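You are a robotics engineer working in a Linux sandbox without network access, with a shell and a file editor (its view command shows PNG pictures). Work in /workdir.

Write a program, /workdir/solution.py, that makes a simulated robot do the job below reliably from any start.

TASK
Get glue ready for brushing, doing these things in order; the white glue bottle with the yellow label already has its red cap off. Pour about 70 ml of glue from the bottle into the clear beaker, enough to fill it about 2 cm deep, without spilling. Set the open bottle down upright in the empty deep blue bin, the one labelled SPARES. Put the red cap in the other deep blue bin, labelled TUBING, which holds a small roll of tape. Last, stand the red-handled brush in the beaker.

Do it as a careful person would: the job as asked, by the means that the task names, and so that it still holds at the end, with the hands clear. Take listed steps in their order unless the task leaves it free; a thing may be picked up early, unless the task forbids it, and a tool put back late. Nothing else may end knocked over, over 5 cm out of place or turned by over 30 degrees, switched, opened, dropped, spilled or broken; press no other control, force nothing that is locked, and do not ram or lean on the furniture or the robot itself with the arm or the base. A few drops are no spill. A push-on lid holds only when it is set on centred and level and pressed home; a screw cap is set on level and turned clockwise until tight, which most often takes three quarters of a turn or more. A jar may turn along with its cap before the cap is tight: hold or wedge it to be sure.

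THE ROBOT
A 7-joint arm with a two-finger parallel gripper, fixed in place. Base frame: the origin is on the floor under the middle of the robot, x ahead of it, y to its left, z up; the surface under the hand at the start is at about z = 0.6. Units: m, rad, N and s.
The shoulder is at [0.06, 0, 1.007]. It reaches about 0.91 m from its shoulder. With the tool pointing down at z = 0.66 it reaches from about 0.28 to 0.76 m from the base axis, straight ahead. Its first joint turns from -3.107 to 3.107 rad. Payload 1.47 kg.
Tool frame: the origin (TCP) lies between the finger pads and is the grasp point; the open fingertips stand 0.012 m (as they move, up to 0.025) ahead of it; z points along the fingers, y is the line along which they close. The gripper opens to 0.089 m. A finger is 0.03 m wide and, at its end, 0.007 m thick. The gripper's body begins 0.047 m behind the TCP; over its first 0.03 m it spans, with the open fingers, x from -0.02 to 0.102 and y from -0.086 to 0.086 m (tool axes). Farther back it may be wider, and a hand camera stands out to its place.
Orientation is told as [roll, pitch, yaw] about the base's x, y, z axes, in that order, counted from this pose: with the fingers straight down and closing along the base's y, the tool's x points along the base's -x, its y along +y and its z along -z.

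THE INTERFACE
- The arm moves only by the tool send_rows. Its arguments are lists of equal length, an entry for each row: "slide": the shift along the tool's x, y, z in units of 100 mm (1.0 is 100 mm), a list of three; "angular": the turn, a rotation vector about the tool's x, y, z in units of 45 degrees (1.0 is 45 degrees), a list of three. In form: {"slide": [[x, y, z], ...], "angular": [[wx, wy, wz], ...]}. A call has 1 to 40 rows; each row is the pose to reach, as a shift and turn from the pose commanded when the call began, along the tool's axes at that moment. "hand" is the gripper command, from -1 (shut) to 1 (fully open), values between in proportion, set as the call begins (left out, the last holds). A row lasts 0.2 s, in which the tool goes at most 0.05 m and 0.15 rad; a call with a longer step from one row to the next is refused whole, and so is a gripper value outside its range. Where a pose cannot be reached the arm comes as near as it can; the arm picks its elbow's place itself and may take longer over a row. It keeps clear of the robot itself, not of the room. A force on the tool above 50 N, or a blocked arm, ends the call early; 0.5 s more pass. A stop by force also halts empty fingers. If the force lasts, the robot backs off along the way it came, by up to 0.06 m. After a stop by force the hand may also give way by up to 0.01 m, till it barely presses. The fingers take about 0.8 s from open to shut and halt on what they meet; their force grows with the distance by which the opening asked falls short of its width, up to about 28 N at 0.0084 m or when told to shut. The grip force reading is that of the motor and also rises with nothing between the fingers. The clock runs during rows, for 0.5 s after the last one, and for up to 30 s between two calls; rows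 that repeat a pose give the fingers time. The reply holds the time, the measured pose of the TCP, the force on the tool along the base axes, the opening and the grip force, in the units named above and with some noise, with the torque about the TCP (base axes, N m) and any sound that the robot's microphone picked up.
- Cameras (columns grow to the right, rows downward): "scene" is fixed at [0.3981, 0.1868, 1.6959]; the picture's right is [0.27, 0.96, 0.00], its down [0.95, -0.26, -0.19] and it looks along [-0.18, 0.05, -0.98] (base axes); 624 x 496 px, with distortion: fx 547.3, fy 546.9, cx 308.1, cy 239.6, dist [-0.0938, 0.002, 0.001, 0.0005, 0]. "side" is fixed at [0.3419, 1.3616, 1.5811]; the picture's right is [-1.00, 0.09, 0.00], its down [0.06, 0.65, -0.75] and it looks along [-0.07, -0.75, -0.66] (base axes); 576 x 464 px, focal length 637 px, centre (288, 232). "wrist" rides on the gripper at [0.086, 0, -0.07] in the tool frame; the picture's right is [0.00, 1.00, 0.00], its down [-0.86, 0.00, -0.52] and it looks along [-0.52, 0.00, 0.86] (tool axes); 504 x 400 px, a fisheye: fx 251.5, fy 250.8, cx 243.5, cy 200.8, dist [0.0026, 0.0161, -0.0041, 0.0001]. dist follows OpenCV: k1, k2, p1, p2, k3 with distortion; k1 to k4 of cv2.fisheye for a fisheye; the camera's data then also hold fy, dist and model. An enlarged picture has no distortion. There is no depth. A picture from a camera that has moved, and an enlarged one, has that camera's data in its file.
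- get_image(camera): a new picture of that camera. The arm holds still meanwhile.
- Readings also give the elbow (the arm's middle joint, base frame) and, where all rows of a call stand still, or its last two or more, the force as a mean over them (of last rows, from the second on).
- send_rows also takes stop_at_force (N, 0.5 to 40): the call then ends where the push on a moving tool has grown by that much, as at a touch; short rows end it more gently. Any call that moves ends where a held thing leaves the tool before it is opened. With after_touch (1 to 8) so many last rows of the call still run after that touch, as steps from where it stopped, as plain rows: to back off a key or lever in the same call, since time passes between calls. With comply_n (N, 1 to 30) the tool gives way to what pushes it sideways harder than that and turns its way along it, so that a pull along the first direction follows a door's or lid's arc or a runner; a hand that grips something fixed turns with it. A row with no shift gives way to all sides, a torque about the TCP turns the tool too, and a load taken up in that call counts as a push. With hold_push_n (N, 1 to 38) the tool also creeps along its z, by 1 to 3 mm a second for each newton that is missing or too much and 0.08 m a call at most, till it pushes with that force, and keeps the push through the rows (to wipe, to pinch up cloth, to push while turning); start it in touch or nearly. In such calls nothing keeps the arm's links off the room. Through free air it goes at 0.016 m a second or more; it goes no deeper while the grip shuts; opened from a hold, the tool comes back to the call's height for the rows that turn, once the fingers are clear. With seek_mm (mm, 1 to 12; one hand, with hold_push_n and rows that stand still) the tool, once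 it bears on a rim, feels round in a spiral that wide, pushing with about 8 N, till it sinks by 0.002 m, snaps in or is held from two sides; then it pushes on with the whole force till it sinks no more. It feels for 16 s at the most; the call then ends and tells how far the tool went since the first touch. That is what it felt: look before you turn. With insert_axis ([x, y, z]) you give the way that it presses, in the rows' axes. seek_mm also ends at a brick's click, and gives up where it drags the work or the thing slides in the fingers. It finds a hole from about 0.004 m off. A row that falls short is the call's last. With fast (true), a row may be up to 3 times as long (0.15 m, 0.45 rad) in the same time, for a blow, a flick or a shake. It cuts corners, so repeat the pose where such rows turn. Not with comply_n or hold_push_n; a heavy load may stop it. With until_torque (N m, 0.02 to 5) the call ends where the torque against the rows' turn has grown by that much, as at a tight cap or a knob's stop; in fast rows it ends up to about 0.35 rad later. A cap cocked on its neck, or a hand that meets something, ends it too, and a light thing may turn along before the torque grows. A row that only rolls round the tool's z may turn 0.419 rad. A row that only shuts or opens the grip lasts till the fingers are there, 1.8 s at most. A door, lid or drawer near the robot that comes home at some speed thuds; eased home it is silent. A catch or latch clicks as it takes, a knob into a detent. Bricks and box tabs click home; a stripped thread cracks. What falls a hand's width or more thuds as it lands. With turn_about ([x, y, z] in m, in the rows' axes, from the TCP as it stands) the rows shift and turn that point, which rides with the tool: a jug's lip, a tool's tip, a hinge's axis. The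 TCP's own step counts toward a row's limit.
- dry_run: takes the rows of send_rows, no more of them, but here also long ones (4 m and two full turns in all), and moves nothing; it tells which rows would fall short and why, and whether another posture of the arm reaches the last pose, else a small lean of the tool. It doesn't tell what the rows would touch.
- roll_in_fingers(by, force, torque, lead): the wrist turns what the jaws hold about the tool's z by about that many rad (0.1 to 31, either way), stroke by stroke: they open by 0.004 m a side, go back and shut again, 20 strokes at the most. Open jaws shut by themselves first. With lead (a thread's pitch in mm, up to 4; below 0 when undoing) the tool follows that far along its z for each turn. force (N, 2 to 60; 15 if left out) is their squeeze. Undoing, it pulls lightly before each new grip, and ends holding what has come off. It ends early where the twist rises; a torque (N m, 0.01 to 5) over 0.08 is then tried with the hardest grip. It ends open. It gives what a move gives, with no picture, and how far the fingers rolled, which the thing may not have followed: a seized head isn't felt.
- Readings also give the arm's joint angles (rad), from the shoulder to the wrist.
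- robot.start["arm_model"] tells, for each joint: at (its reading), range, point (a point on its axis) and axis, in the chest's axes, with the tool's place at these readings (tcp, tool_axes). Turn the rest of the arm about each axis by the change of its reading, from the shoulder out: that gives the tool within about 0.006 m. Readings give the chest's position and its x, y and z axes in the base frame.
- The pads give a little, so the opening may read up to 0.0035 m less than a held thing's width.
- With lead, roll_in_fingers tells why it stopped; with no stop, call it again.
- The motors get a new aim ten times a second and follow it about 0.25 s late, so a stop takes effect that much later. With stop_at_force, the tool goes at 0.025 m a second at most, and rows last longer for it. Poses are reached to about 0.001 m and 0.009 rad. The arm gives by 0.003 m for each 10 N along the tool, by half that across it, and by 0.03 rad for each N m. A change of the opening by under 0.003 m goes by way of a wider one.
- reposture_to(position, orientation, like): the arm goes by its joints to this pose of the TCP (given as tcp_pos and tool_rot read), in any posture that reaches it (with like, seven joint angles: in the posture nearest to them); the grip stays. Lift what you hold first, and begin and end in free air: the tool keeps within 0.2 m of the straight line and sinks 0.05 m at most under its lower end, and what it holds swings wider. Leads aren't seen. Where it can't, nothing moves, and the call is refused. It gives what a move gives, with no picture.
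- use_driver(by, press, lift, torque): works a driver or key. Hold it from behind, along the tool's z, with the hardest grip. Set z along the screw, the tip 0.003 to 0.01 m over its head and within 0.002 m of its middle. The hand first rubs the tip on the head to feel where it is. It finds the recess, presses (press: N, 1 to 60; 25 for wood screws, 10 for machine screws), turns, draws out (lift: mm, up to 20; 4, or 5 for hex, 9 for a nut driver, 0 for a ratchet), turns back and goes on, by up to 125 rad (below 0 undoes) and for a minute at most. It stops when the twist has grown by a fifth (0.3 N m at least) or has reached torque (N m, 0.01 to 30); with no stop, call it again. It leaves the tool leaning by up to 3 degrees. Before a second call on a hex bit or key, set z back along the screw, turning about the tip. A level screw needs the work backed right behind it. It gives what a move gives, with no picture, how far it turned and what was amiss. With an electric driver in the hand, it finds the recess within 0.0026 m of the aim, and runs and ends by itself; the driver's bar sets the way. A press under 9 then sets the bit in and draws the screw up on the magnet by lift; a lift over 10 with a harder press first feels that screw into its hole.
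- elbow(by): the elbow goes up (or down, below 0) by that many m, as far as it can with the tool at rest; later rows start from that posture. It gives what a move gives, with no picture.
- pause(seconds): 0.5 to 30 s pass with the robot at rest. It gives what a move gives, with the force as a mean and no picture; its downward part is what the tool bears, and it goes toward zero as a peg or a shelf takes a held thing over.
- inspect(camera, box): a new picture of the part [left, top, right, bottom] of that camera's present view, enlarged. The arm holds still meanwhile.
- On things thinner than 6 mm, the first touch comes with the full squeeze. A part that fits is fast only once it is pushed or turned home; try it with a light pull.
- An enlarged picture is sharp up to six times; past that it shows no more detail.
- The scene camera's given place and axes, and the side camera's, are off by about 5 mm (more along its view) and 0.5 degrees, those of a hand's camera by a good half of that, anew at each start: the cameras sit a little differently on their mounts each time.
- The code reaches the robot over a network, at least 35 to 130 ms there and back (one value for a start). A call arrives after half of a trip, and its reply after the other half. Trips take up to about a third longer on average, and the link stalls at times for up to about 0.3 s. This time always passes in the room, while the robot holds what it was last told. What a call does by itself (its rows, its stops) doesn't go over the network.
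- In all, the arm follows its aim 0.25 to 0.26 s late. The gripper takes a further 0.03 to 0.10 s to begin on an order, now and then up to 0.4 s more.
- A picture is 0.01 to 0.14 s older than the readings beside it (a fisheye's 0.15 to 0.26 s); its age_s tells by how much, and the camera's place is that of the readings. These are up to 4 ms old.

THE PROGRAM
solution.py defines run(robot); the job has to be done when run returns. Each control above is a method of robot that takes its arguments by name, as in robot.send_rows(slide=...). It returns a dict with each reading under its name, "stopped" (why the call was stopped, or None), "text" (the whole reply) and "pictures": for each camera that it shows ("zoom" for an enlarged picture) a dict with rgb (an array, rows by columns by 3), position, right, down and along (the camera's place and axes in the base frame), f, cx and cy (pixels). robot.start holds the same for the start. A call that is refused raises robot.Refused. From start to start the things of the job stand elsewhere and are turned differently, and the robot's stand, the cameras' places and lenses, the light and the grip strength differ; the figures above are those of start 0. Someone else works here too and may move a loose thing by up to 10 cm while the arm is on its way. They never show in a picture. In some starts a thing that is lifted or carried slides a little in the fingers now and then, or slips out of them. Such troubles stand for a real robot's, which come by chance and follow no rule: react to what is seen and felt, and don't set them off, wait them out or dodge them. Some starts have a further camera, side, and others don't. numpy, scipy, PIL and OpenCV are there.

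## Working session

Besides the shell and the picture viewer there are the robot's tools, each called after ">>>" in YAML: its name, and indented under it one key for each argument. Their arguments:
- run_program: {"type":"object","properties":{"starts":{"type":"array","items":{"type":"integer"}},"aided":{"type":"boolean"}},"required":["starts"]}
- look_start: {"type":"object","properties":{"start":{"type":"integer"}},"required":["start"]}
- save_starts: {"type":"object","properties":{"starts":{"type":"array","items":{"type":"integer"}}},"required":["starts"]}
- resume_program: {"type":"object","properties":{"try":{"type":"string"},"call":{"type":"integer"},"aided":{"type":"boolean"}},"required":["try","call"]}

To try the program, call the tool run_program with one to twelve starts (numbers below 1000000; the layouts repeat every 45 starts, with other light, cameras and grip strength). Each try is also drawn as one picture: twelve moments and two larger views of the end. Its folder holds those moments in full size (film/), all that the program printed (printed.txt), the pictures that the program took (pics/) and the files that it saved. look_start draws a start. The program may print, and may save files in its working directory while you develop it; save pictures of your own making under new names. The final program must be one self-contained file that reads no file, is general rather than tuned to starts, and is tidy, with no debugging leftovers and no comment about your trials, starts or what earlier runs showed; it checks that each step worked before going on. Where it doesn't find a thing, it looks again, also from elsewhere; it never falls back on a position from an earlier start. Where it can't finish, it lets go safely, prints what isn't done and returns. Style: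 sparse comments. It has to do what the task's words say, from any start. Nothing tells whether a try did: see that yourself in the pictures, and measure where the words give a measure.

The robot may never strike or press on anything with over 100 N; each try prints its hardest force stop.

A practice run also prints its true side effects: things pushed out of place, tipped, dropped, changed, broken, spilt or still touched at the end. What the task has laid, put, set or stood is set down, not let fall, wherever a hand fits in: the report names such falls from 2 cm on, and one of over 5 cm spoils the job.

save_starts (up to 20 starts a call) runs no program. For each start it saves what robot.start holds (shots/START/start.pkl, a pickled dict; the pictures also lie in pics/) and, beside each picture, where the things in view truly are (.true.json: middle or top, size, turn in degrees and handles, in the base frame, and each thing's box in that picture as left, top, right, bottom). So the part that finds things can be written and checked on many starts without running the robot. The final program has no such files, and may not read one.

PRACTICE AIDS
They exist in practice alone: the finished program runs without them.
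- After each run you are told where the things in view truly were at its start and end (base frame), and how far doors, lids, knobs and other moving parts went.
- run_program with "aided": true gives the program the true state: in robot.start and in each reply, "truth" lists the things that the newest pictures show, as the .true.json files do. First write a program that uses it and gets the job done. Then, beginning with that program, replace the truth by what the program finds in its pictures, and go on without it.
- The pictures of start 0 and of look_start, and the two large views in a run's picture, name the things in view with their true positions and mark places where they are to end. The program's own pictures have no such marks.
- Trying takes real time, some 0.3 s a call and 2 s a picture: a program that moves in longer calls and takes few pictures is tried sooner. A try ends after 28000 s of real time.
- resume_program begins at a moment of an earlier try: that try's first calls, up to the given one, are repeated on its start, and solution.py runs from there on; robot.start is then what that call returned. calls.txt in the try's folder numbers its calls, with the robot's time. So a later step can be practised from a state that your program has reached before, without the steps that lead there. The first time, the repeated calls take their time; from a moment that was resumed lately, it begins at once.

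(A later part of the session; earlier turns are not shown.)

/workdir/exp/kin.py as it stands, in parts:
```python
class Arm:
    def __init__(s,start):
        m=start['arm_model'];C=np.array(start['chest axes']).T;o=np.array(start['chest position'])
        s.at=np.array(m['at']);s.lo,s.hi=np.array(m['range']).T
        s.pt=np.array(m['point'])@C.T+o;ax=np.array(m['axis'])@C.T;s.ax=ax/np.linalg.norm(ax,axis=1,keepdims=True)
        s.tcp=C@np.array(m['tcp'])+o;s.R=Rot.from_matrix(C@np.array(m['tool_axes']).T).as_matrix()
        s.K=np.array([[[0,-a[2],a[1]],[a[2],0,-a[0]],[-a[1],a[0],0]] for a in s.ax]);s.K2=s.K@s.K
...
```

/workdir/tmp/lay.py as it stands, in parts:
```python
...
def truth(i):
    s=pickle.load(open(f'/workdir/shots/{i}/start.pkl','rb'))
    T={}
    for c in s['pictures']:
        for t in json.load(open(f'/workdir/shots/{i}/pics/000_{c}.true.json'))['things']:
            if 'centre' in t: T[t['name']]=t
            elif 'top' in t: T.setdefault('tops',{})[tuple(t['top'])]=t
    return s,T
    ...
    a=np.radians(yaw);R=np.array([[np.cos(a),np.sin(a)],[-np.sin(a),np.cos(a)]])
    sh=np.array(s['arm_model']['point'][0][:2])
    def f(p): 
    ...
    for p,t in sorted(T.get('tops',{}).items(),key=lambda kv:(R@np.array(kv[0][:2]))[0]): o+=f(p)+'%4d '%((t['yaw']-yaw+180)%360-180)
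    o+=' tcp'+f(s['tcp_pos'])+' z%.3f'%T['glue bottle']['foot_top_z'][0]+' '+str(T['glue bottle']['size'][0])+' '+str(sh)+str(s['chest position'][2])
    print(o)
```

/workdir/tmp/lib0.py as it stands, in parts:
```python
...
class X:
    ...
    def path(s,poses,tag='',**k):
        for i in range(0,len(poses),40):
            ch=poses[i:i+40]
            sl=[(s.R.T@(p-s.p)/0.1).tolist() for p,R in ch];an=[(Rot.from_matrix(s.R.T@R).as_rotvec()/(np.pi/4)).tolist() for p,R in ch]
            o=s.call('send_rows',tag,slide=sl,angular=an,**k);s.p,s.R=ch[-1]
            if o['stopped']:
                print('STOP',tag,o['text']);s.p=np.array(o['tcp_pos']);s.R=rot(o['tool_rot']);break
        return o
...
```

View /workdir/tmp/m.png

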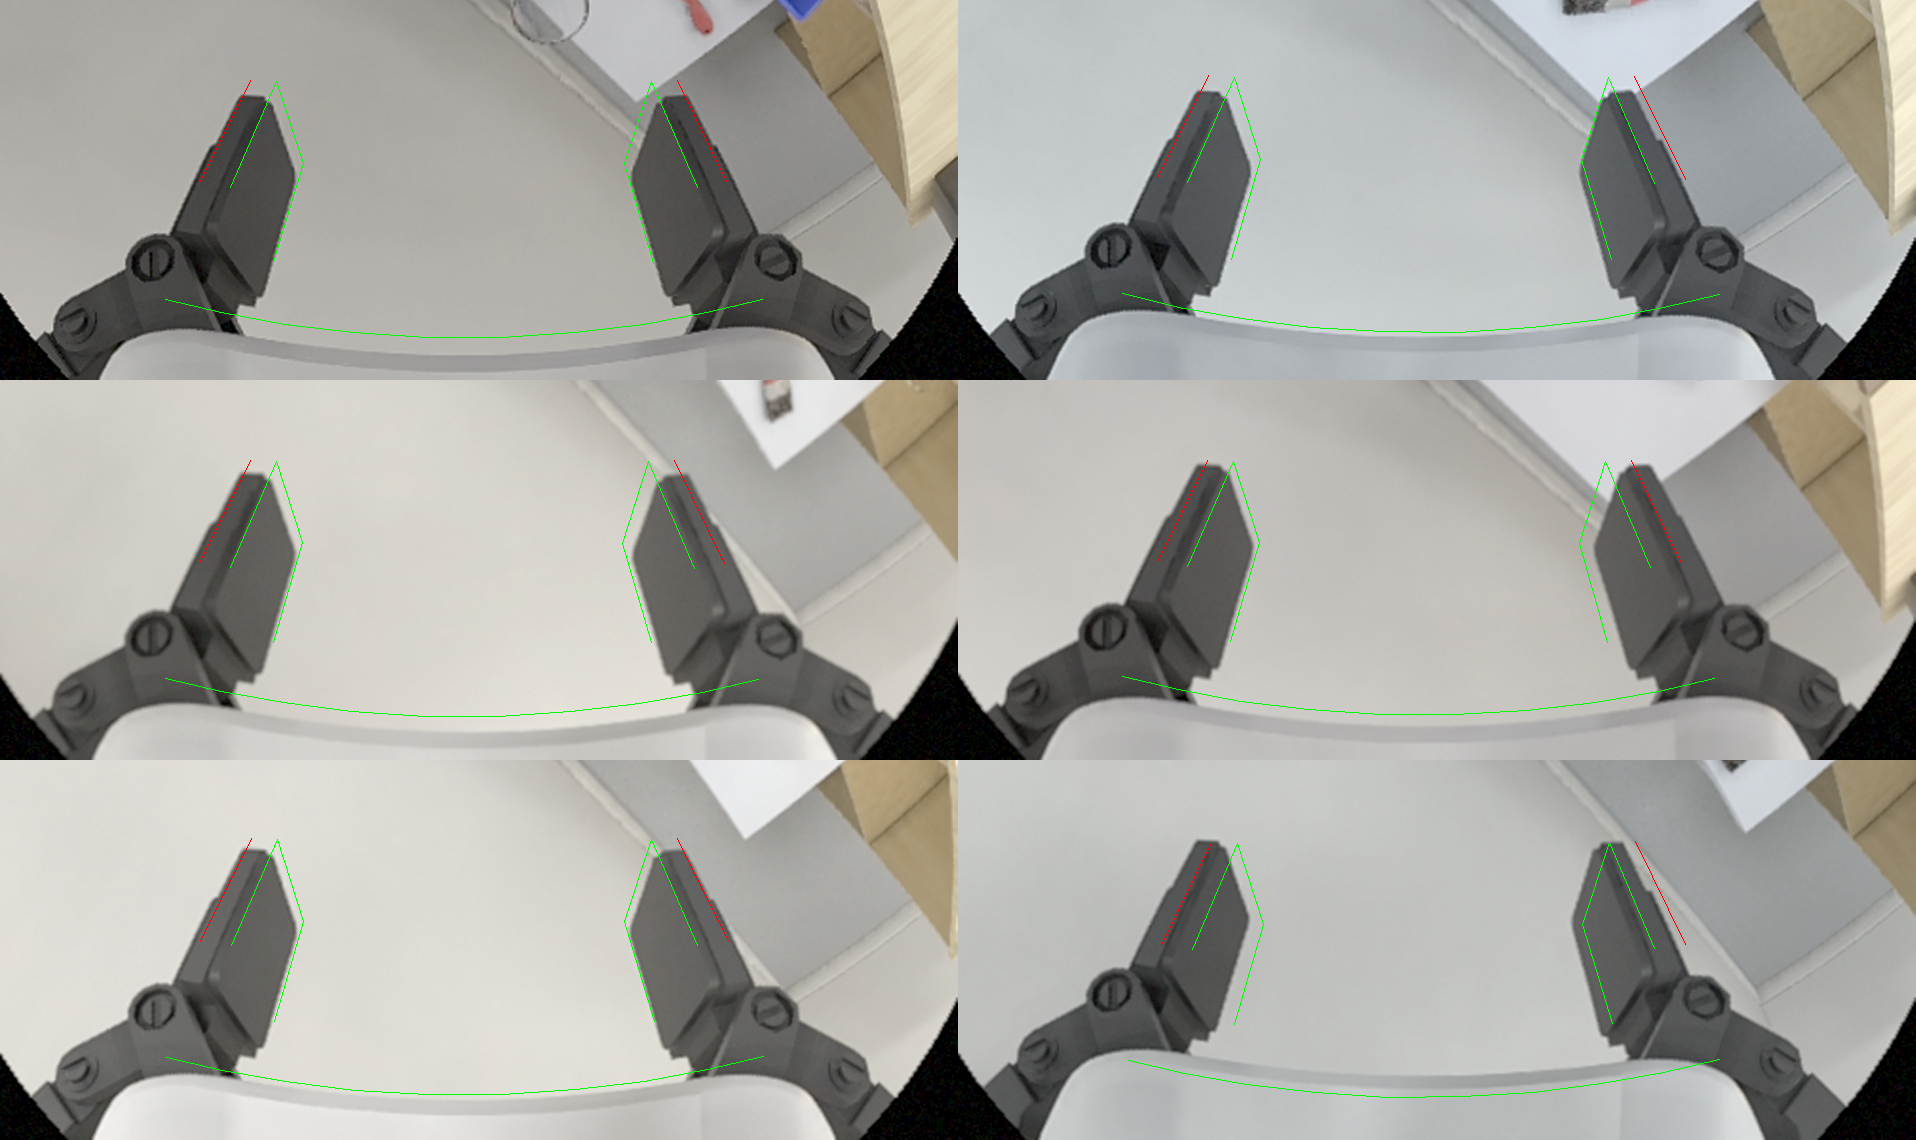

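```bash
cd /workdir; mkdir -p src; cat > src/p1_core.py <<'E'
"""Pours glue into the beaker, puts bottle and cap in their bins and stands the brush in the glue."""
from dataclasses import dataclass
from functools import lru_cache
from itertools import product

import cv2
import numpy as np
from scipy.spatial.transform import Rotation

UP = np.array([0.0, 0.0, 1.0])
TABLE_Z = 0.6
TABLE_SIZE = (0.595, 0.62)
CLUTTER_Z = TABLE_Z + 0.135

# Fixed furniture in the table's frame (origin at its near right corner): x0, x1, y0, y1, top.
BENCH = (0.485, 1.5, 0.297, 1.5, 0.752)
RACK = (-0.6, 0.43, 0.665, 0.78, 0.93)
WALL = (-2.0, 2.0, -1.0, -0.205, 3.0)
TRAY = (0.39, 0.6, 0.23, 0.62, 0.68)

BOTTLE_R, BOTTLE_H, NECK_R = 0.026, 0.132, 0.011
BOTTLE_PROFILE = [(0.0, BOTTLE_R), (0.1, BOTTLE_R), (0.117, NECK_R), (BOTTLE_H, NECK_R)]
BEAKER_R, BEAKER_H = 0.0355, 0.095
CAP_R, CAP_H = 0.014, 0.016
BIN_L, BIN_W, BIN_H, BIN_FRONT_H, BIN_WALL = 0.235, 0.15, 0.125, 0.06, 0.004
TAPE_R, TAPE_H = 0.031, 0.023

# The brush's x runs from its middle toward the bristles: x and half width.
BRUSH_OUTLINE = np.array([(-0.083, 0.002), (-0.078, 0.008), (-0.06, 0.0115), (-0.045, 0.0105),
                          (-0.03, 0.008), (-0.02, 0.0075), (-0.01, 0.012), (0.0, 0.0155),
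                          (0.013, 0.018), (0.083, 0.0195)])
BRUSH_TIP, BRUSH_H = 0.083, 0.012

OPEN_GAP = 0.0886
FINGERS_DOWN = np.diag([-1.0, 1.0, -1.0])


class Failure(Exception):
    """A step that cannot be finished."""


def turn(axis, angle):
    return Rotation.from_rotvec(np.multiply.outer(angle, axis)).as_matrix()


def turn_z(angle):
    return turn(UP, angle)


def heading(angle):
    return np.stack([np.cos(angle), np.sin(angle), np.zeros_like(angle)], -1)


def wrap(angle):
    return (angle + np.pi) % (2 * np.pi) - np.pi


def rotation_vector(matrix):
    return Rotation.from_matrix(matrix).as_rotvec()


def frame(position, rotation=None):
    pose = np.eye(4)
    pose[:3, 3] = position
    if rotation is not None:
        pose[:3, :3] = rotation
    return pose


def standing(place, z=TABLE_Z):
    return frame([place[0], place[1], z], turn_z(place[2]))


def raised(pose, height):
    return frame(UP * height) @ pose


def carry(pose, points):
    return points @ np.swapaxes(pose[..., :3, :3], -1, -2) + pose[..., None, :3, 3]


def tool_axes(azimuth, lean, camera_ahead=False):
    """Fingers leaning from straight down toward the azimuth."""
    return turn_z(azimuth) @ turn([0, -1, 0], lean) @ FINGERS_DOWN @ turn_z(np.pi * camera_ahead)


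def circle(radius, z, count):
    return radius * heading(np.arange(count) * 2 * np.pi / count) + UP * z


def grid(*axes):
    return np.stack(np.meshgrid(*axes, indexing="ij"), -1).reshape(-1, len(axes))


def segment(a, b, step):
    return np.linspace(a, b, int(np.ceil(np.linalg.norm(np.subtract(b, a)) / step)) + 1)


def spheres(points, radius):
    points = np.atleast_2d(points)
    return np.column_stack([points, np.broadcast_to(radius, len(points))])


def fingertip_z(gap):
    return 0.012 + 0.055 * (np.cos(np.arcsin((gap / 2 - 0.0088) / 0.055)) - 0.7644)


@lru_cache(maxsize=None)
def hand_parts(gap):
    """Convex parts of the hand in the tool frame, each as two facing quadrilaterals."""
    def slab(profile, half_x, side):
        return np.array([[(s * half_x, side * y, z) for y, z in profile] for s in (-1, 1)])

    def block(profile, half_y):
        return np.array([[(x, s * half_y, z) for x, z in profile] for s in (-1, 1)])

    def section(half_x, half_y, z):
        return [(half_x, half_y, z), (-half_x, half_y, z), (-half_x, -half_y, z), (half_x, -half_y, z)]

    inner, tip = gap / 2, fingertip_z(gap)
    swing = 0.7008 - np.arcsin((inner - 0.0088) / 0.055)
    pivot = np.array([0.035, -0.0907])
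    knuckle = pivot + turn_z(swing)[:2, :2] @ [0.0505, 0.0215]
    joint = (inner + 0.031, tip - 0.057)
    parts = []
    for side in (-1, 1):
        pad = [(inner, tip), (inner + 0.008, tip), (inner + 0.017, tip - 0.04), (inner, tip - 0.04)]
        link = [(inner + 0.017, tip - 0.037), joint, knuckle, (0.02, -0.075)]
        parts += [slab(pad, 0.015, side), slab(link, 0.009, side)]
    parts.append(np.array([section(0.02, 0.05, -0.047), section(0.037, 0.046, -0.15)]))
    parts.append(block([(-0.058, -0.08), (-0.03, -0.08), (-0.03, -0.122), (-0.058, -0.122)], 0.015))
    parts.append(block([(0.07, -0.086), (0.094, -0.062), (0.107, -0.084), (0.082, -0.101)], 0.014))
    return parts


@lru_cache(maxsize=None)
def hand_spheres(gap):
    edges = []
    for near, far in hand_parts(gap):
        for k in range(4):
            for a, b in (near[k], near[k - 1]), (far[k], far[k - 1]), (near[k], far[k]):
                edges.append(segment(a, b, 0.013))
    edges = np.unique(np.vstack(edges).round(4), axis=0)
    return np.vstack([spheres(edges, 0.0),
                      spheres(grid([0.0], [-0.03, -0.01, 0.01, 0.03], [-0.067, -0.09]), 0.02),
                      spheres(grid([0.0], [0.0], np.arange(-0.255, -0.12, 0.025)), 0.04),
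                      spheres(segment((0.035, 0, -0.125), (0.08, 0, -0.09), 0.01), 0.006),
                      spheres((0.0, 0.045, -0.165), 0.012), spheres((0.0, -0.045, -0.165), 0.012)])


def bottle_spheres():
    heights = np.array([0.0, 0.02, 0.04, 0.06, 0.08, 0.1, 0.117, BOTTLE_H])
    radii = np.interp(heights, *zip(*BOTTLE_PROFILE))
    return spheres(np.vstack([circle(r, z, 12) for r, z in zip(radii, heights)]), 0.0)


def brush_half_width(x):
    return np.interp(x, *BRUSH_OUTLINE.T)


def brush_spheres():
    points = grid(np.linspace(-BRUSH_TIP, BRUSH_TIP, 18), [-1.0, 1.0], [0.001, BRUSH_H - 0.001])
    points[:, 1] *= brush_half_width(points[:, 0])
    return spheres(points, 0.0)


SHAPES = {"bottle": bottle_spheres(), "brush": brush_spheres(),
          "cap": spheres(np.vstack([circle(CAP_R, z, 8) for z in (0.0, CAP_H)]), 0.0)}


class Arm:
    """Kinematics for whole batches of postures."""

    def __init__(self, start):
        model = start["arm_model"]
        chest = frame(start["chest position"], np.transpose(start["chest axes"]))
        self.reference = np.array(model["at"])
        self.low, self.high = np.transpose(model["range"])
        self.points = carry(chest, np.array(model["point"]))
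        axes = np.array(model["axis"]) @ chest[:3, :3].T
        self.axes = axes / np.linalg.norm(axes, axis=1, keepdims=True)
        self.cross = np.array([np.cross(np.eye(3), axis) for axis in self.axes])
        self.tool = chest @ frame(model["tcp"], Rotation.from_matrix(np.transpose(model["tool_axes"])).as_matrix())
        self.shoulder = self.points[0]

    def forward(self, q):
        """Tool poses, joint positions and joint axes."""
        change = np.atleast_2d(q) - self.reference
        count = len(change)
        sine, versine = np.sin(change)[..., None, None], 1 - np.cos(change)[..., None, None]
        link = np.tile(np.eye(4), (count, 1, 1))
        points, axes = np.zeros((2, count, 7, 3))
        for j, cross in enumerate(self.cross):
            rotation = link[:, :3, :3]
            points[:, j] = rotation @ self.points[j] + link[:, :3, 3]
            axes[:, j] = rotation @ self.axes[j]
            link[:, :3, :3] = rotation @ (np.eye(3) + sine[:, j] * cross + versine[:, j] * (cross @ cross))
            link[:, :3, 3] = points[:, j] - link[:, :3, :3] @ self.points[j]
        return link @ self.tool, points, axes

    def solve(self, poses, q, steps):
        """Least joint motion from q to the poses, as the controller goes; also the error left."""
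        q = np.array(q, ndmin=2)
        for _ in range(steps):
            tool, points, axes = self.forward(q)
            twist = rotation_vector(poses[..., :3, :3] @ np.swapaxes(tool[:, :3, :3], 1, 2))
            error = np.hstack([poses[..., :3, 3] - tool[:, :3, 3], 0.3 * twist])
            columns = np.concatenate([np.cross(axes, tool[:, None, :3, 3] - points), 0.3 * axes], 2)
            gram = np.swapaxes(columns, 1, 2) @ columns + 2e-5 * np.eye(6)
            step = (columns @ np.linalg.solve(gram, error[..., None]))[..., 0]
            q += step / np.maximum(1.0, np.abs(step).max(1, keepdims=True) / 0.4)
        return q, np.linalg.norm(error, axis=1)

    def postures(self, poses):
        """Elbow-up postures for each pose, with the index of the pose that each one reaches."""
        options = grid(np.arange(len(poses)), [-0.7, 0.0, 0.7], [-1.0, 1.0])
        index, swivel, flip = options[:, 0].astype(int), options[:, 1], options[:, 2]
        poses = poses[index]
        wrist = poses[:, :3, 3] - 0.247 * poses[:, :3, 2] - self.shoulder
        reach = np.clip(np.linalg.norm(wrist, axis=1) - 0.04, 0.25, 0.62)
        bend = 2 * np.arccos(reach / 0.65)
        q = np.zeros((len(poses), 7))
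        q[:, 0] = np.arctan2(wrist[:, 1], wrist[:, 0]) - 0.7 * swivel
        q[:, 1] = np.arccos(wrist[:, 2] / np.linalg.norm(wrist, axis=1)) - 0.55 * bend - 0.18
        q[:, 2], q[:, 3] = swivel, bend + 0.4
        tool, _, axes = self.forward(q)
        forearm = np.stack([np.cross(axes[:, 5], axes[:, 4]), axes[:, 5], axes[:, 4]], -1)
        needed = np.swapaxes(forearm, 1, 2) @ poses[:, :3, :3] @ np.swapaxes(tool[:, :3, :3], 1, 2) @ forearm
        q[:, 4] = np.arctan2(flip * needed[:, 1, 2], flip * needed[:, 0, 2])
        q[:, 5] = flip * np.arccos(np.clip(needed[:, 2, 2], -1, 1))
        q[:, 6] = np.arctan2(flip * needed[:, 2, 1], -flip * needed[:, 2, 0])
        q, error = self.solve(poses, q, 14)
        q = wrap(q)
        good = (error < 5e-4) & (self.slack(q) > 0)
        return q[good], index[good]

    def slack(self, q):
        """Angle left to joint ends, to a stretched elbow and to the arm folding onto itself."""
        low = np.maximum(self.low + 0.08, [-3.0, -0.9, -1.7, 0.6, -3.0, -1.5, -3.0])
        high = np.minimum(self.high - 0.08, [3.0, 1.9, 1.7, 2.85, 3.0, 2.2, 3.0])
        return np.minimum(q - low, high - q).min(-1)

    def links(self, q):
        """Spheres round the upper arm (the first three), the forearm and the wrist."""
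        _, points, axes = self.forward(q)
        shoulder, elbow, wrist = points[:, 1], points[:, 3], points[:, 5]
        centres = [(shoulder + elbow) / 2, elbow - 0.04 * axes[:, 3], elbow + 0.04 * axes[:, 3]]
        centres += [wrist - back * axes[:, 4] for back in (0.28, 0.21, 0.14, 0.07)]
        centres += [wrist + side * axes[:, 5] for side in (-0.04, 0.0, 0.04)]
        radii = [0.085, 0.075, 0.075, 0.065, 0.07, 0.075, 0.07, 0.052, 0.055, 0.052]
        return np.stack(centres, 1), np.array(radii)

E
cat > src/p2_see.py <<'E'

def ramp(value, zero, one):
    return np.clip((value - zero) / (one - zero), 0, 1)


def colour_cast(picture):
    red, green, blue = np.log(picture["rgb"].reshape(-1, 3) + 8.0).T
    neutral = (np.abs(red - green) < 0.25) & (np.abs(blue - green) < 0.25) & (green > 4.2)
    return np.median((red - green)[neutral]), np.median((blue - green)[neutral])


class View:
    """A picture as colour layers that are sampled at points in space; hidden points give NaN."""

    def __init__(self, picture, cast, shift=0.0, error=0.001):
        self.position = np.asarray(picture["position"]) + shift
        self.axes = np.array([picture[key] for key in ("right", "down", "along")])
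        self.focal = np.array([picture["f"], picture.get("fy", picture["f"])])
        self.centre = np.array([picture["cx"], picture["cy"]])
        self.dist = picture.get("dist")
        self.fisheye = picture.get("model") == "fisheye"
        self.error = error
        log = np.log(cv2.GaussianBlur(picture["rgb"].astype(np.float32), (0, 0), 0.6) + 8)
        grey = log.mean(2)
        warm = log[..., 0] - log[..., 1] - cast[0]
        cool = log[..., 2] - log[..., 1] - cast[1]
        blue = ramp(-warm, 0.03, 0.1) * ramp(cool, 0.12, 0.24) * ramp(cool + 1.2 * warm, 0.36, 0.26)
        layers = {"grey": grey, "blue": blue,
                  "rim": grey - 0.5 * (1 - blue) * np.maximum(grey - 3.8, 0) * 2,
                  "red": ramp(warm, 0.25, 0.6) * ramp(cool - 0.15 * warm, 0.12, 0.04) * ramp(cool, -0.4, -0.3),
                  "yellow": ramp(-cool, 0.25, 0.5) * ramp(warm, 0.4, 0.3),
                  "wood": ramp(-cool, 0.06, 0.14) * ramp(warm, 0.35, 0.25)}
        self.layers = {name: layer.astype(np.float32) for name, layer in layers.items()}
        self.size = np.array(grey.shape[::-1])
        if self.fisheye:
            rows, columns = np.indices(grey.shape)
            self._blank(np.hypot(columns - self.centre[0], rows - self.centre[1]) > 1.05 * self.focal[0])

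    def _blank(self, mask):
        for layer in self.layers.values():
            layer[mask] = np.nan

    def hide(self, solids):
        """Blanks what lies behind convex solids, each given by its corner points."""
        mask = np.zeros(self.size[::-1], np.uint8)
        for corners in solids:
            ahead = corners[(corners - self.position) @ self.axes[2] > 0.005]
            if len(ahead) > 2:
                pixels = np.clip(self.project(ahead), -5000, 5000).round().astype(np.int32)
                cv2.fillConvexPoly(mask, cv2.convexHull(pixels), 1)
        self._blank(cv2.dilate(mask, np.ones((9, 9), np.uint8)) > 0)

    def project(self, points):
        local = (points - self.position) @ self.axes.T
        depth = local[..., 2]
        off_axis = np.hypot(local[..., 0], local[..., 1]) + 1e-9
        if self.fisheye:
            angle = np.arctan2(off_axis, depth)
            radius = angle * np.polyval([*self.dist[::-1], 1.0], angle * angle)
        else:
            radius = off_axis / np.maximum(depth, 1e-3)
            if self.dist is not None:
                radius = radius * np.polyval([self.dist[1], self.dist[0], 1.0], np.minimum(radius * radius, 1.5))
        return local[..., :2] * (radius / off_axis)[..., None] * self.focal + self.centre

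    def sample(self, layer, points):
        pixels = self.project(points).reshape(-1, 2).astype(np.float32)
        rows = np.resize(pixels, (len(pixels) // 1024 + 1, 1024, 2))
        values = cv2.remap(self.layers[layer], rows, None, cv2.INTER_LINEAR, borderValue=np.nan)
        return values.ravel()[:len(pixels)].reshape(points.shape[:-1])

    def pixel_size(self, point):
        return np.linalg.norm(point - self.position) / self.focal[0]


def at(places, points):
    """Points of a thing's own frame at each of the places (x, y, yaw) on the table."""
    x, y, yaw = places.T[..., None]
    cos, sin = np.cos(yaw), np.sin(yaw)
    return np.stack([x + cos * points[:, 0] - sin * points[:, 1], y + sin * points[:, 0] + cos * points[:, 1],
                     TABLE_Z + points[:, 2] + 0 * x], -1)


def seen_mean(values, least=0.6):
    """Mean over the visible probes; it fades where fewer than the share `least` are visible."""
    visible = np.isfinite(values).sum(-1)
    return np.nansum(values, -1) / np.maximum(visible, least * values.shape[-1])


def line_contrast(view, layer, points, across):
    """How much brighter lines are than their two sides, and than the brighter of them."""
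    middle, left, right = (view.sample(layer, points + side * across) for side in (0, -1, 1))
    return middle - (left + right) / 2, np.abs(left - right) / 2


def ring_score(view, places, radius, z, half_width, sign, full, count=32):
    spread = max(half_width, 1.7 * view.pixel_size(at(places, UP[None] * z).mean((0, 1))))
    peak, step = line_contrast(view, "grey", at(places, circle(radius, z, count)), at(places, circle(spread, 0, count))
                               - at(places, np.zeros((1, 3))))
    return seen_mean(np.tanh(np.maximum(sign * peak - 0.7 * step, -0.2 * full) / full))


def climb(score, place, steps, rounds=4):
    """Best place near the given one, on ever finer grids."""
    offsets = grid(*[step * np.arange(-2, 3) if step else [0.0] for step in steps])
    for shrink in 0.5 ** np.arange(rounds):
        places = place + shrink * offsets
        scores = score(places)
        top = scores >= scores.max() - 1e-3
        place = places[top].mean(0)
    return place, float(scores.max())


def best_of(score, places, count=1, apart=0.03):
    """The highest scoring places that lie apart from each other."""
    scores = np.concatenate([score(part) for part in np.array_split(places, len(places) // 4000 + 1)])
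    found = []
    while len(found) < count and np.isfinite(scores).any():
        found.append(places[np.nanargmax(scores)])
        scores[np.linalg.norm(places[:, :2] - found[-1][:2], axis=1) < apart] = np.nan
    return found


def coloured(view, layer, places, z):
    return places[view.sample(layer, at(places, UP[None] * z))[:, 0] > 0.4]


def turned(places, step):
    yaws = np.radians(np.arange(0, 360, step))
    return np.column_stack([np.repeat(places[:, :2], len(yaws), 0), np.tile(yaws, len(places))])


def find_cap(view, area):
    def score(places):
        inside = view.sample("red", at(places, np.vstack([circle(0.004, CAP_H / 2, 4), circle(0.009, CAP_H / 2, 12)])))
        outside = view.sample("red", at(places, circle(0.031, CAP_H / 2, 24)))
        return seen_mean(inside, 1.0) - 4 * seen_mean(outside) - np.isnan(outside).mean(-1)

    places = coloured(view, "red", area(0.004), CAP_H / 2)
    if not len(places):
        return None, 0.0
    place = best_of(score, places)[0]
    disc = grid(*[np.arange(-0.028, 0.0285, 0.001)] * 2, [CAP_H / 2])
    disc = disc[np.hypot(disc[:, 0], disc[:, 1]) < 0.028]
    for _ in range(2):
        weight = np.nan_to_num(view.sample("red", at(place[None], disc))[0])
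        place = place + np.append(weight @ disc[:, :2] / max(weight.sum(), 1), 0)
    return place, float(score(place[None])[0])


def brush_probes():
    along = np.linspace(-0.076, 0.01, 16)

    def flanks(margin):
        return np.vstack([np.column_stack([along, side * (brush_half_width(along) + margin), 0.008 + 0 * along])
                          for side in (-1, 1)])

    inside = np.vstack([flanks(-0.003), grid(along, [0.0], [0.008]), grid([0.0105], [-0.01, -0.004, 0.004, 0.01], [0.01])])
    outside = np.vstack([flanks(0.004), grid([-0.087], [-0.004, 0, 0.004], [0.007]),
                         grid([0.0165], [-0.012, -0.004, 0.004, 0.012], [0.011])])
    return inside, outside, grid([0.048, 0.062, 0.076], [-0.014, 0.0, 0.014], [0.008])


def find_brush(view, area):
    inside, outside, bristles = brush_probes()

    def score(places):
        red = seen_mean(view.sample("red", at(places, inside)), 0.8) - seen_mean(view.sample("red", at(places, outside)))
        return red + 0.2 * seen_mean(ramp(view.sample("grey", at(places, bristles)), 4.7, 4.3))

    places = coloured(view, "red", area(0.004), 0.008)
    if not len(places):
        return None, 0.0
    return climb(score, best_of(score, turned(places, 6))[0], (0.002, 0.002, 0.04))


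def find_bottle(view, area):
    def facing(places):
        away = view.position[:2] - places[:, :2]
        return np.column_stack([places[:, :2], np.arctan2(away[:, 1], away[:, 0])])

    def band(heights):
        arc = BOTTLE_R * heading(np.linspace(-1.0, 1.0, 7))
        return np.vstack([arc + UP * z for z in heights])

    def label(places):
        places = facing(places)
        return (seen_mean(view.sample("yellow", at(places, band([0.03, 0.045, 0.06, 0.076]))), 0.5)
                - seen_mean(view.sample("yellow", at(places, band([0.008, 0.097])))))

    def mouth(places):
        return ring_score(view, places, NECK_R - 0.001, BOTTLE_H, 0.0022, 1, 0.12, 24)

    rough = best_of(label, area(0.005))[0]
    near = rough + grid(*[np.arange(-0.02, 0.0205, 0.001)] * 2, [0.0])
    place, ring = climb(mouth, best_of(lambda places: mouth(places) + 0.5 * label(places), near)[0], (0.0005, 0.0005, 0), 2)
    return place, min(2 * ring, 1.5 * float(label(place[None])[0]), 1.0)


def find_beaker(view, area):
    def rim(places, count=48):
        return ring_score(view, places, BEAKER_R - 0.001, BEAKER_H - 0.001, 0.003, -1, 0.15, count)

    starts = best_of(lambda places: rim(places, 20), area(0.002), 8, 0.006)
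    return max((climb(rim, start, (0.001, 0.001, 0), 3) for start in starts), key=lambda found: found[1])


def bin_outline(margin, step):
    """Points round a bin (its low front toward +x) at the height of the walls' tops, and the way across them."""
    x, y = BIN_L / 2 + margin, BIN_W / 2 + margin
    walls = [((-x + 0.008, y, BIN_H), (x - 0.003, y, BIN_H), (0, 1, 0)),
             ((-x + 0.008, -y, BIN_H), (x - 0.003, -y, BIN_H), (0, 1, 0)),
             ((-x, 0.008 - y, BIN_H), (-x, y - 0.008, BIN_H), (1, 0, 0)),
             ((x, 0.015 - y, BIN_FRONT_H), (x, y - 0.015, BIN_FRONT_H), (1, 0, 0))]
    lines = [segment(a, b, step) for a, b, _ in walls]
    return np.vstack(lines), np.vstack([np.tile(wall[2], (len(line), 1)) for wall, line in zip(walls, lines)])


def find_bins(view, area):
    inner, outer = bin_outline(-0.008, 0.035)[0], bin_outline(0.009, 0.035)[0]
    tops, across = bin_outline(-0.0015, 0.01)

    def solid(places, outline):
        foot = outline * [1, 1, 0] + 0.004 * UP
        return np.fmin(view.sample("blue", at(places, outline)), view.sample("blue", at(places, foot)))

    def bulk(places):
        return seen_mean(solid(places, inner), 0.85) - 0.5 * seen_mean(solid(places, outer))

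    def edges(places):
        points = at(places, tops)
        spread = max(0.003, 1.6 * view.pixel_size(points.mean((0, 1))))
        peak, step = line_contrast(view, "rim", points, spread * (at(places, across) - at(places, np.zeros((1, 3)))))
        return seen_mean(np.tanh(np.maximum(peak - 0.5 * step, 0) / 0.12) * view.sample("blue", points), 0.85)

    places = coloured(view, "blue", coloured(view, "blue", area(0.01), 0.004), 0.07)
    found = []
    for rough in best_of(bulk, turned(places, 6), 3, 0.1) if len(places) else []:
        rough = climb(bulk, rough, (0.005, 0.005, 0.05), 2)[0]
        steps = np.arange(-0.012, 0.0125, 0.002)
        near = rough + grid(steps, steps, np.radians(np.add.outer([0, 180], np.arange(-6, 6.5, 1.5)).ravel()))
        place, score = climb(edges, best_of(edges, near)[0], (0.001, 0.001, 0.012), 3)
        found.append((place, min(2 * score, 1.3 * float(bulk(place[None])[0]), 1.0)))
    return sorted(found, key=lambda item: -item[1])[:2]


def find_tape(view, bin_place):
    """The roll's cardboard core, a pale ring on the blue floor of a bin."""
    def score(places):
        core, inside, outside = (view.sample("blue", at(places, circle(radius, TAPE_H, 24)))
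                                 for radius in (0.018, 0.011, 0.026))
        return seen_mean(np.fmax(inside, outside) - core, 0.5)

    floor = grid(np.arange(-0.085, 0.086, 0.002), np.arange(-0.042, 0.043, 0.002), [0.0])
    places = at(bin_place[None], floor)[0] * [1, 1, 0]
    return climb(score, best_of(score, places)[0], (0.001, 0.001, 0), 1)


def find_table(views, shoulder, bins):
    """The near right corner and heading of the table, from its edges and those of the bench over it."""
    length, width = TABLE_SIZE
    x, y, top = BENCH[0], BENCH[2], BENCH[4] - TABLE_Z
    sides = [((0, 0.01, 0), (0, width, 0), (1, 0, 0)), ((0.01, 0, 0), (length, 0, 0), (0, 1, 0)),
             ((length, 0.01, 0), (length, y - 0.04, 0), (-1, 0, 0)),
             ((x, y, top), (x, y + 0.3, top), (1, 0, 0)), ((x, y, top), (x + 0.2, y, top), (0, 1, 0))]
    lines = [segment(a, b, 0.04) for a, b, _ in sides]
    edge = np.vstack(lines)
    across = np.vstack([np.tile(side[2], (len(line), 1)) for side, line in zip(sides, lines)])
    bench = grid([x + 0.05, x + 0.15], [y + 0.03, y + 0.12, y + 0.25], [top])

    def score(places, spread):
        total = 0.0
        for view in views:
            inside, outside = (view.sample("grey", at(places, edge + side * spread * across)) for side in (1, -1))
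            total = total + seen_mean(np.tanh(np.abs(inside - outside) / 0.2), 0.8)
            total = total + 0.3 * seen_mean(view.sample("wood", at(places, bench)))
        return total / len(views)

    middle = np.mean([place[:2] for place in bins], 0)
    bearing = np.arctan2(*(middle - shoulder[:2])[::-1])
    places = grid(np.arange(-0.3, -0.06, 0.01), np.arange(-0.58, -0.3, 0.01), bearing - np.radians(np.arange(5, 70, 2)))
    places[:, :2] = middle + (turn_z(places[:, 2])[:, :2, :2] @ places[:, :2, None])[..., 0]
    starts = best_of(lambda part: score(part, 0.012), places, 6, 0.02)
    return max((climb(lambda part: score(part, 0.005), start, (0.005, 0.005, 0.015), 3) for start in starts),
               key=lambda found: found[1])


def wrist_shift(view, tool):
    """The hand camera's offset on its mount, in the tool's axes, from the outline of the open fingers."""
    y, tip = OPEN_GAP / 2, fingertip_z(OPEN_GAP)
    outline = [((-0.011, y, tip - 0.001), (0.011, y, tip - 0.001), (0, -1, 0)),
               ((-0.015, y, tip - 0.032), (-0.015, y, tip - 0.006), (0, -1, 0)),
               ((0.015, y + 0.007, tip - 0.012), (0.015, y + 0.007, tip - 0.004), (0, 1, 0)),
               ((0.0135, y + 0.002, tip - 0.002), (0.0135, y + 0.005, tip - 0.002), (0.7, 0, 0.7))]
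    points = np.vstack([np.linspace(a, b, 8) * [1, side, 1] for a, b, _ in outline for side in (-1, 1)])
    outward = np.vstack([np.tile(out, (8, 1)) * [1, side, 1] for _, _, out in outline for side in (-1, 1)])

    def score(shifts):
        outside, inside = (view.sample("grey", carry(tool, points + side * 0.0006 * outward - shifts[:, None]))
                           for side in (1, -1))
        return seen_mean(np.tanh(np.abs(outside - inside)))

    shifts = grid(*[np.arange(-0.008, 0.0085, 0.001)] * 3)
    shift, quality = climb(score, shifts[np.argmax(score(shifts))], [0.0005] * 3, 3)
    return shift if quality > 0.2 else np.zeros(3)

E
cat > tmp/t_see.py <<'E'
import sys,time;sys.path.insert(0,'tmp')
exec(open('src/p1_core.py').read()+open('src/p2_see.py').read())
from lay import truth
np.set_printoptions(precision=1,suppress=True,linewidth=200)
def tool_of(s): return frame(s['tcp_pos'],Rotation.from_euler('xyz',s['tool_rot']).as_matrix()@FINGERS_DOWN)
def ball(c,r): return c+r*np.vstack([circle(1,0,8),circle(.7,.7,8),circle(.7,-.7,8),UP,-UP])
def views(s,cal=True):
    arm=Arm(s);tool=tool_of(s);P=s['pictures']
    sc=View(P['scene'],colour_cast(P['scene']));c,r=arm.links(s['joint angles'])
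    sc.hide([ball(a,b) for a,b in zip(c[0],r)]+[carry(tool,p.reshape(-1,3)) for p in hand_parts(OPEN_GAP)]+[np.vstack([ball(carry(tool,UP[None]*z)[0],0.04) for z in (-0.15,-0.25)])])
    w=View(P['wrist'],colour_cast(P['wrist']));sh=wrist_shift(w,tool)
    w=View(P['wrist'],colour_cast(P['wrist']),tool[:3,:3]@sh*cal);w.hide([carry(tool,p.reshape(-1,3)) for p in hand_parts(OPEN_GAP)[:-1]])
    return arm,sc,w,sh
if __name__=='__main__':
  import pickle;tables={};S=[]
  for i in range(int(sys.argv[1]),int(sys.argv[2])):
    s,T=truth(i);t0=time.time();arm,sc,w,sh=views(s);S.append(sh)
    def around(step):
        g=grid(np.arange(-0.3,0.9,step),np.arange(-0.9,0.9,step),[0.]);d=np.hypot(*(g[:,:2]-arm.shoulder[:2]).T);return g[(d>0.25)&(d<0.85)]
    bins=find_bins(sc,around);o=f'{i:2d} sh{sh*1000} '
    def berr(b):
        t=min(T['tops'].values(),key=lambda t:np.hypot(*(np.array(t['top'][:2])-b[0][:2])))
        return '%s%4.0f %.2f'%((b[0][:2]-t['top'][:2])*1000,np.degrees(wrap(b[0][2]-np.radians(t['yaw']-90))),b[1])
    o+=' '.join(berr(b)+' t%.2f'%find_tape(sc,b[0])[1] for b in bins)
    tab,q=find_table([sc,w],arm.shoulder,[b[0] for b in bins]);tables[i]=tab
    capx=np.dot(np.array(T['glue bottle cap']['centre'][:2])-tab[:2],heading(tab[2])[:2])
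    o+=' table %.1f %.2f capx %.0f y %.0f t%.1f'%(np.degrees(tab[2]),q,capx*1000,1000*np.dot(tab[:2],heading(tab[2]+np.pi/2)[:2]),time.time()-t0)
    print(o,flush=True)
  print(np.mean(S,0)*1000,np.std(S,0)*1000)
  pickle.dump(tables,open('tmp/tables%s.pkl'%sys.argv[1],'wb'))
E
(python3 tmp/t_see.py 0 30 > tmp/o1.txt 2>&1 &  python3 tmp/t_see.py 30 60 > tmp/o2.txt 2>&1; wait); cat tmp/o1.txt; tail -1 tmp/o2.txt
```

```text
 0 sh[-2.9  3.1  2.1] [ 0.8 -3.2]  -0 1.00 t0.01 [ 2.3 -1.3]   0 1.00 t1.00 table 45.5 1.07 capx 63 y -204 t2.3
 1 sh[-1.2  0.   4. ] [-4.1 -3.7]  -0 1.00 t1.00 [-3.2 -4.5]   0 1.00 t0.01 table 45.0 1.08 capx 69 y -202 t1.9
 2 sh[0.5 1.8 1.8] [ 0.3 -1. ]  -0 1.00 t1.00 [-16.  -18.7]  -0 0.98 t0.02 table 45.2 0.97 capx 66 y -249 t2.1
 3 sh[-2.2 -0.4  4.3] [5.  1.3]  -0 1.00 t1.00 [16.  -9.2]  -1 0.90 t0.35 table 45.1 0.94 capx 59 y -206 t2.3
 4 sh[-4.9 -1.1  4.4] [-1.8  3. ]  -1 1.00 t0.00 [-0.2  5.8]  -0 1.00 t1.00 table 44.7 0.87 capx 61 y -193 t2.8
 5 sh[ 1.5  2.1 -2.4] [3.9 4.3]  -0 1.00 t0.00 [4.8 4.5]  -0 1.00 t1.00 table 45.6 0.96 capx 62 y -155 t2.5
 6 sh[0.9 2.2 1. ] [-7.8  3.7]   1 1.00 t0.01 [-62.9  63.6]   1 0.67 t0.27 table 45.2 1.10 capx 65 y -198 t2.0
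 7 sh[-0.6  2.3 -5.6] [-3.9 13.8]  -1 1.00 t0.01 [  8.4 -59.9]  -0 0.60 t0.25 table -0.2 1.11 capx 67 y -192 t1.9
 8 sh[-1.2  0.2  2.4] [ 1.3 -6.5]  -0 1.00 t0.02 [ 3.1 -3.7]   0 1.00 t1.00 table 45.4 0.87 capx 66 y -254 t2.2
 9 sh[-8.  -0.8  5.5] [-8.2 -1.5]  -0 1.00 t0.01 [ -6.8 -61.9]  91 0.58 t0.39 table 45.4 1.03 capx 21 y -153 t2.1
10 sh[-1.8 -0.4  2.8] [7.1 3.4]  -0 0.99 t1.00 [8.1 0.8]  -0 0.99 t0.08 table 45.2 1.05 capx 59 y -150 t2.6
11 sh[-3.6  1.6 -1.8] [ 8.5 -2.2]   0 1.00 t1.00 [ 7.  -0.5]   1 1.00 t0.00 table 45.9 0.82 capx 58 y -210 t3.1
12 sh[-3.  -0.9  3.8] [ 5.6 -3.6]  -0 1.00 t0.00 [ 5.7 -2.7]  -0 1.00 t1.00 table 0.2 1.01 capx 59 y -153 t2.5
13 sh[-3.7  0.4 -0.4] [-15.4   2.4]  -0 1.00 t1.00 [-19.7   1. ] 180 1.00 t0.04 table 45.1 0.66 capx 70 y -205 t2.4
14 sh[ 1.4 -2.  -3.9] [-6.8 -8.2]  -1 1.00 t0.98 [-4.5 -8.7]  -1 0.88 t0.05 table 45.3 1.04 capx 67 y -153 t2.4
15 sh[-1.1  3.8 -2.1] [4.2 7.2]  -0 1.00 t1.00 [5.1 7. ]  -0 0.93 t0.02 table 44.5 0.84 capx 59 y -195 t2.6
16 sh[-3.1  0.8  1.7] [ 8.1 -5.2]  -1 1.00 t1.00 [ 14.1 -14. ]  -1 0.97 t0.00 table 44.7 0.72 capx 16 y -151 t2.4
17 sh[-2.9  1.6  4.2] [ 4.5 16.5]   0 1.00 t0.05 [ 4.5 15.3]   0 1.00 t1.00 table 45.0 0.80 capx 66 y -205 t2.0
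18 sh[ 1.  -0.5 -3.1] [0.5 7.5]   1 1.00 t1.00 [-1.2  8.9]   0 1.00 t0.00 table -0.6 0.85 capx 66 y -200 t2.2
19 sh[-6.6  3.8  8.5] [-6.3 -7.6]   0 1.00 t0.00 [-6.2 -7.2]  -0 1.00 t0.99 table 45.3 1.02 capx 71 y -152 t2.4
20 sh[-4.7 -1.2  6.3] [ 9.8 -2.2]  -0 1.00 t1.00 [10.  -2.7]  -0 1.00 t0.00 table 45.1 1.09 capx 59 y -258 t2.1
21 sh[-2.5  2.4 -1.4] [-5.1  7.5]  -0 1.00 t1.00 [0.1 0.2]  -0 0.97 t0.10 table 44.9 0.81 capx 62 y -196 t2.7
22 sh[ 0.5  3.1 -3.9] [-1.7  0. ]  -0 1.00 t0.01 [-1.5  0.6]   0 1.00 t1.00 table 45.3 0.90 capx 64 y -154 t3.1
23 sh[-1.1 -1.8 -3. ] [-8.9 -0.9]   0 1.00 t0.03 [-8.4 -2.5]  -0 1.00 t0.99 table 45.5 0.92 capx 73 y -204 t2.6
24 sh[-2.2  1.3  0.6] [ 2.8 -4. ]  -0 1.00 t0.00 [ 1.8 -4.9]  -0 1.00 t1.00 table 45.2 0.90 capx 66 y -207 t2.5
25 sh[1.1 1.  0.3] [3.1 6.5]   0 1.00 t0.00 [13.5 57.3] -90 0.90 t1.00 table 46.0 0.97 capx 58 y -206 t2.2
26 sh[-0.7 -2.8  5. ] [-3.7  3. ]   0 1.00 t0.02 [-3.5  3.5]   0 1.00 t0.99 table 45.6 1.04 capx 23 y -204 t2.7
27 sh[-0.7  1.4  1.4] [-1.7  9. ]  -1 1.00 t0.01 [1.5 3.8]  -1 0.93 t0.99 table 45.7 0.99 capx 59 y -201 t2.2
28 sh[-0.2  2.1 -2.6] [-5.  9.]   0 1.00 t1.00 [-6.2  8.3]   0 0.87 t0.03 table 45.1 0.95 capx 62 y -136 t2.2
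29 sh[-7.7  1.4  1.5] [ 3.5 14.3]   0 1.00 t1.00 [ 5.8 13.9]-180 0.86 t0.04 table 0.3 0.89 capx 63 y -197 t2.0
[-2.   0.8  1. ] [2.5 1.7 3.4]
[-1.8  1.  -0.2] [2.6 1.8 3.3]
```

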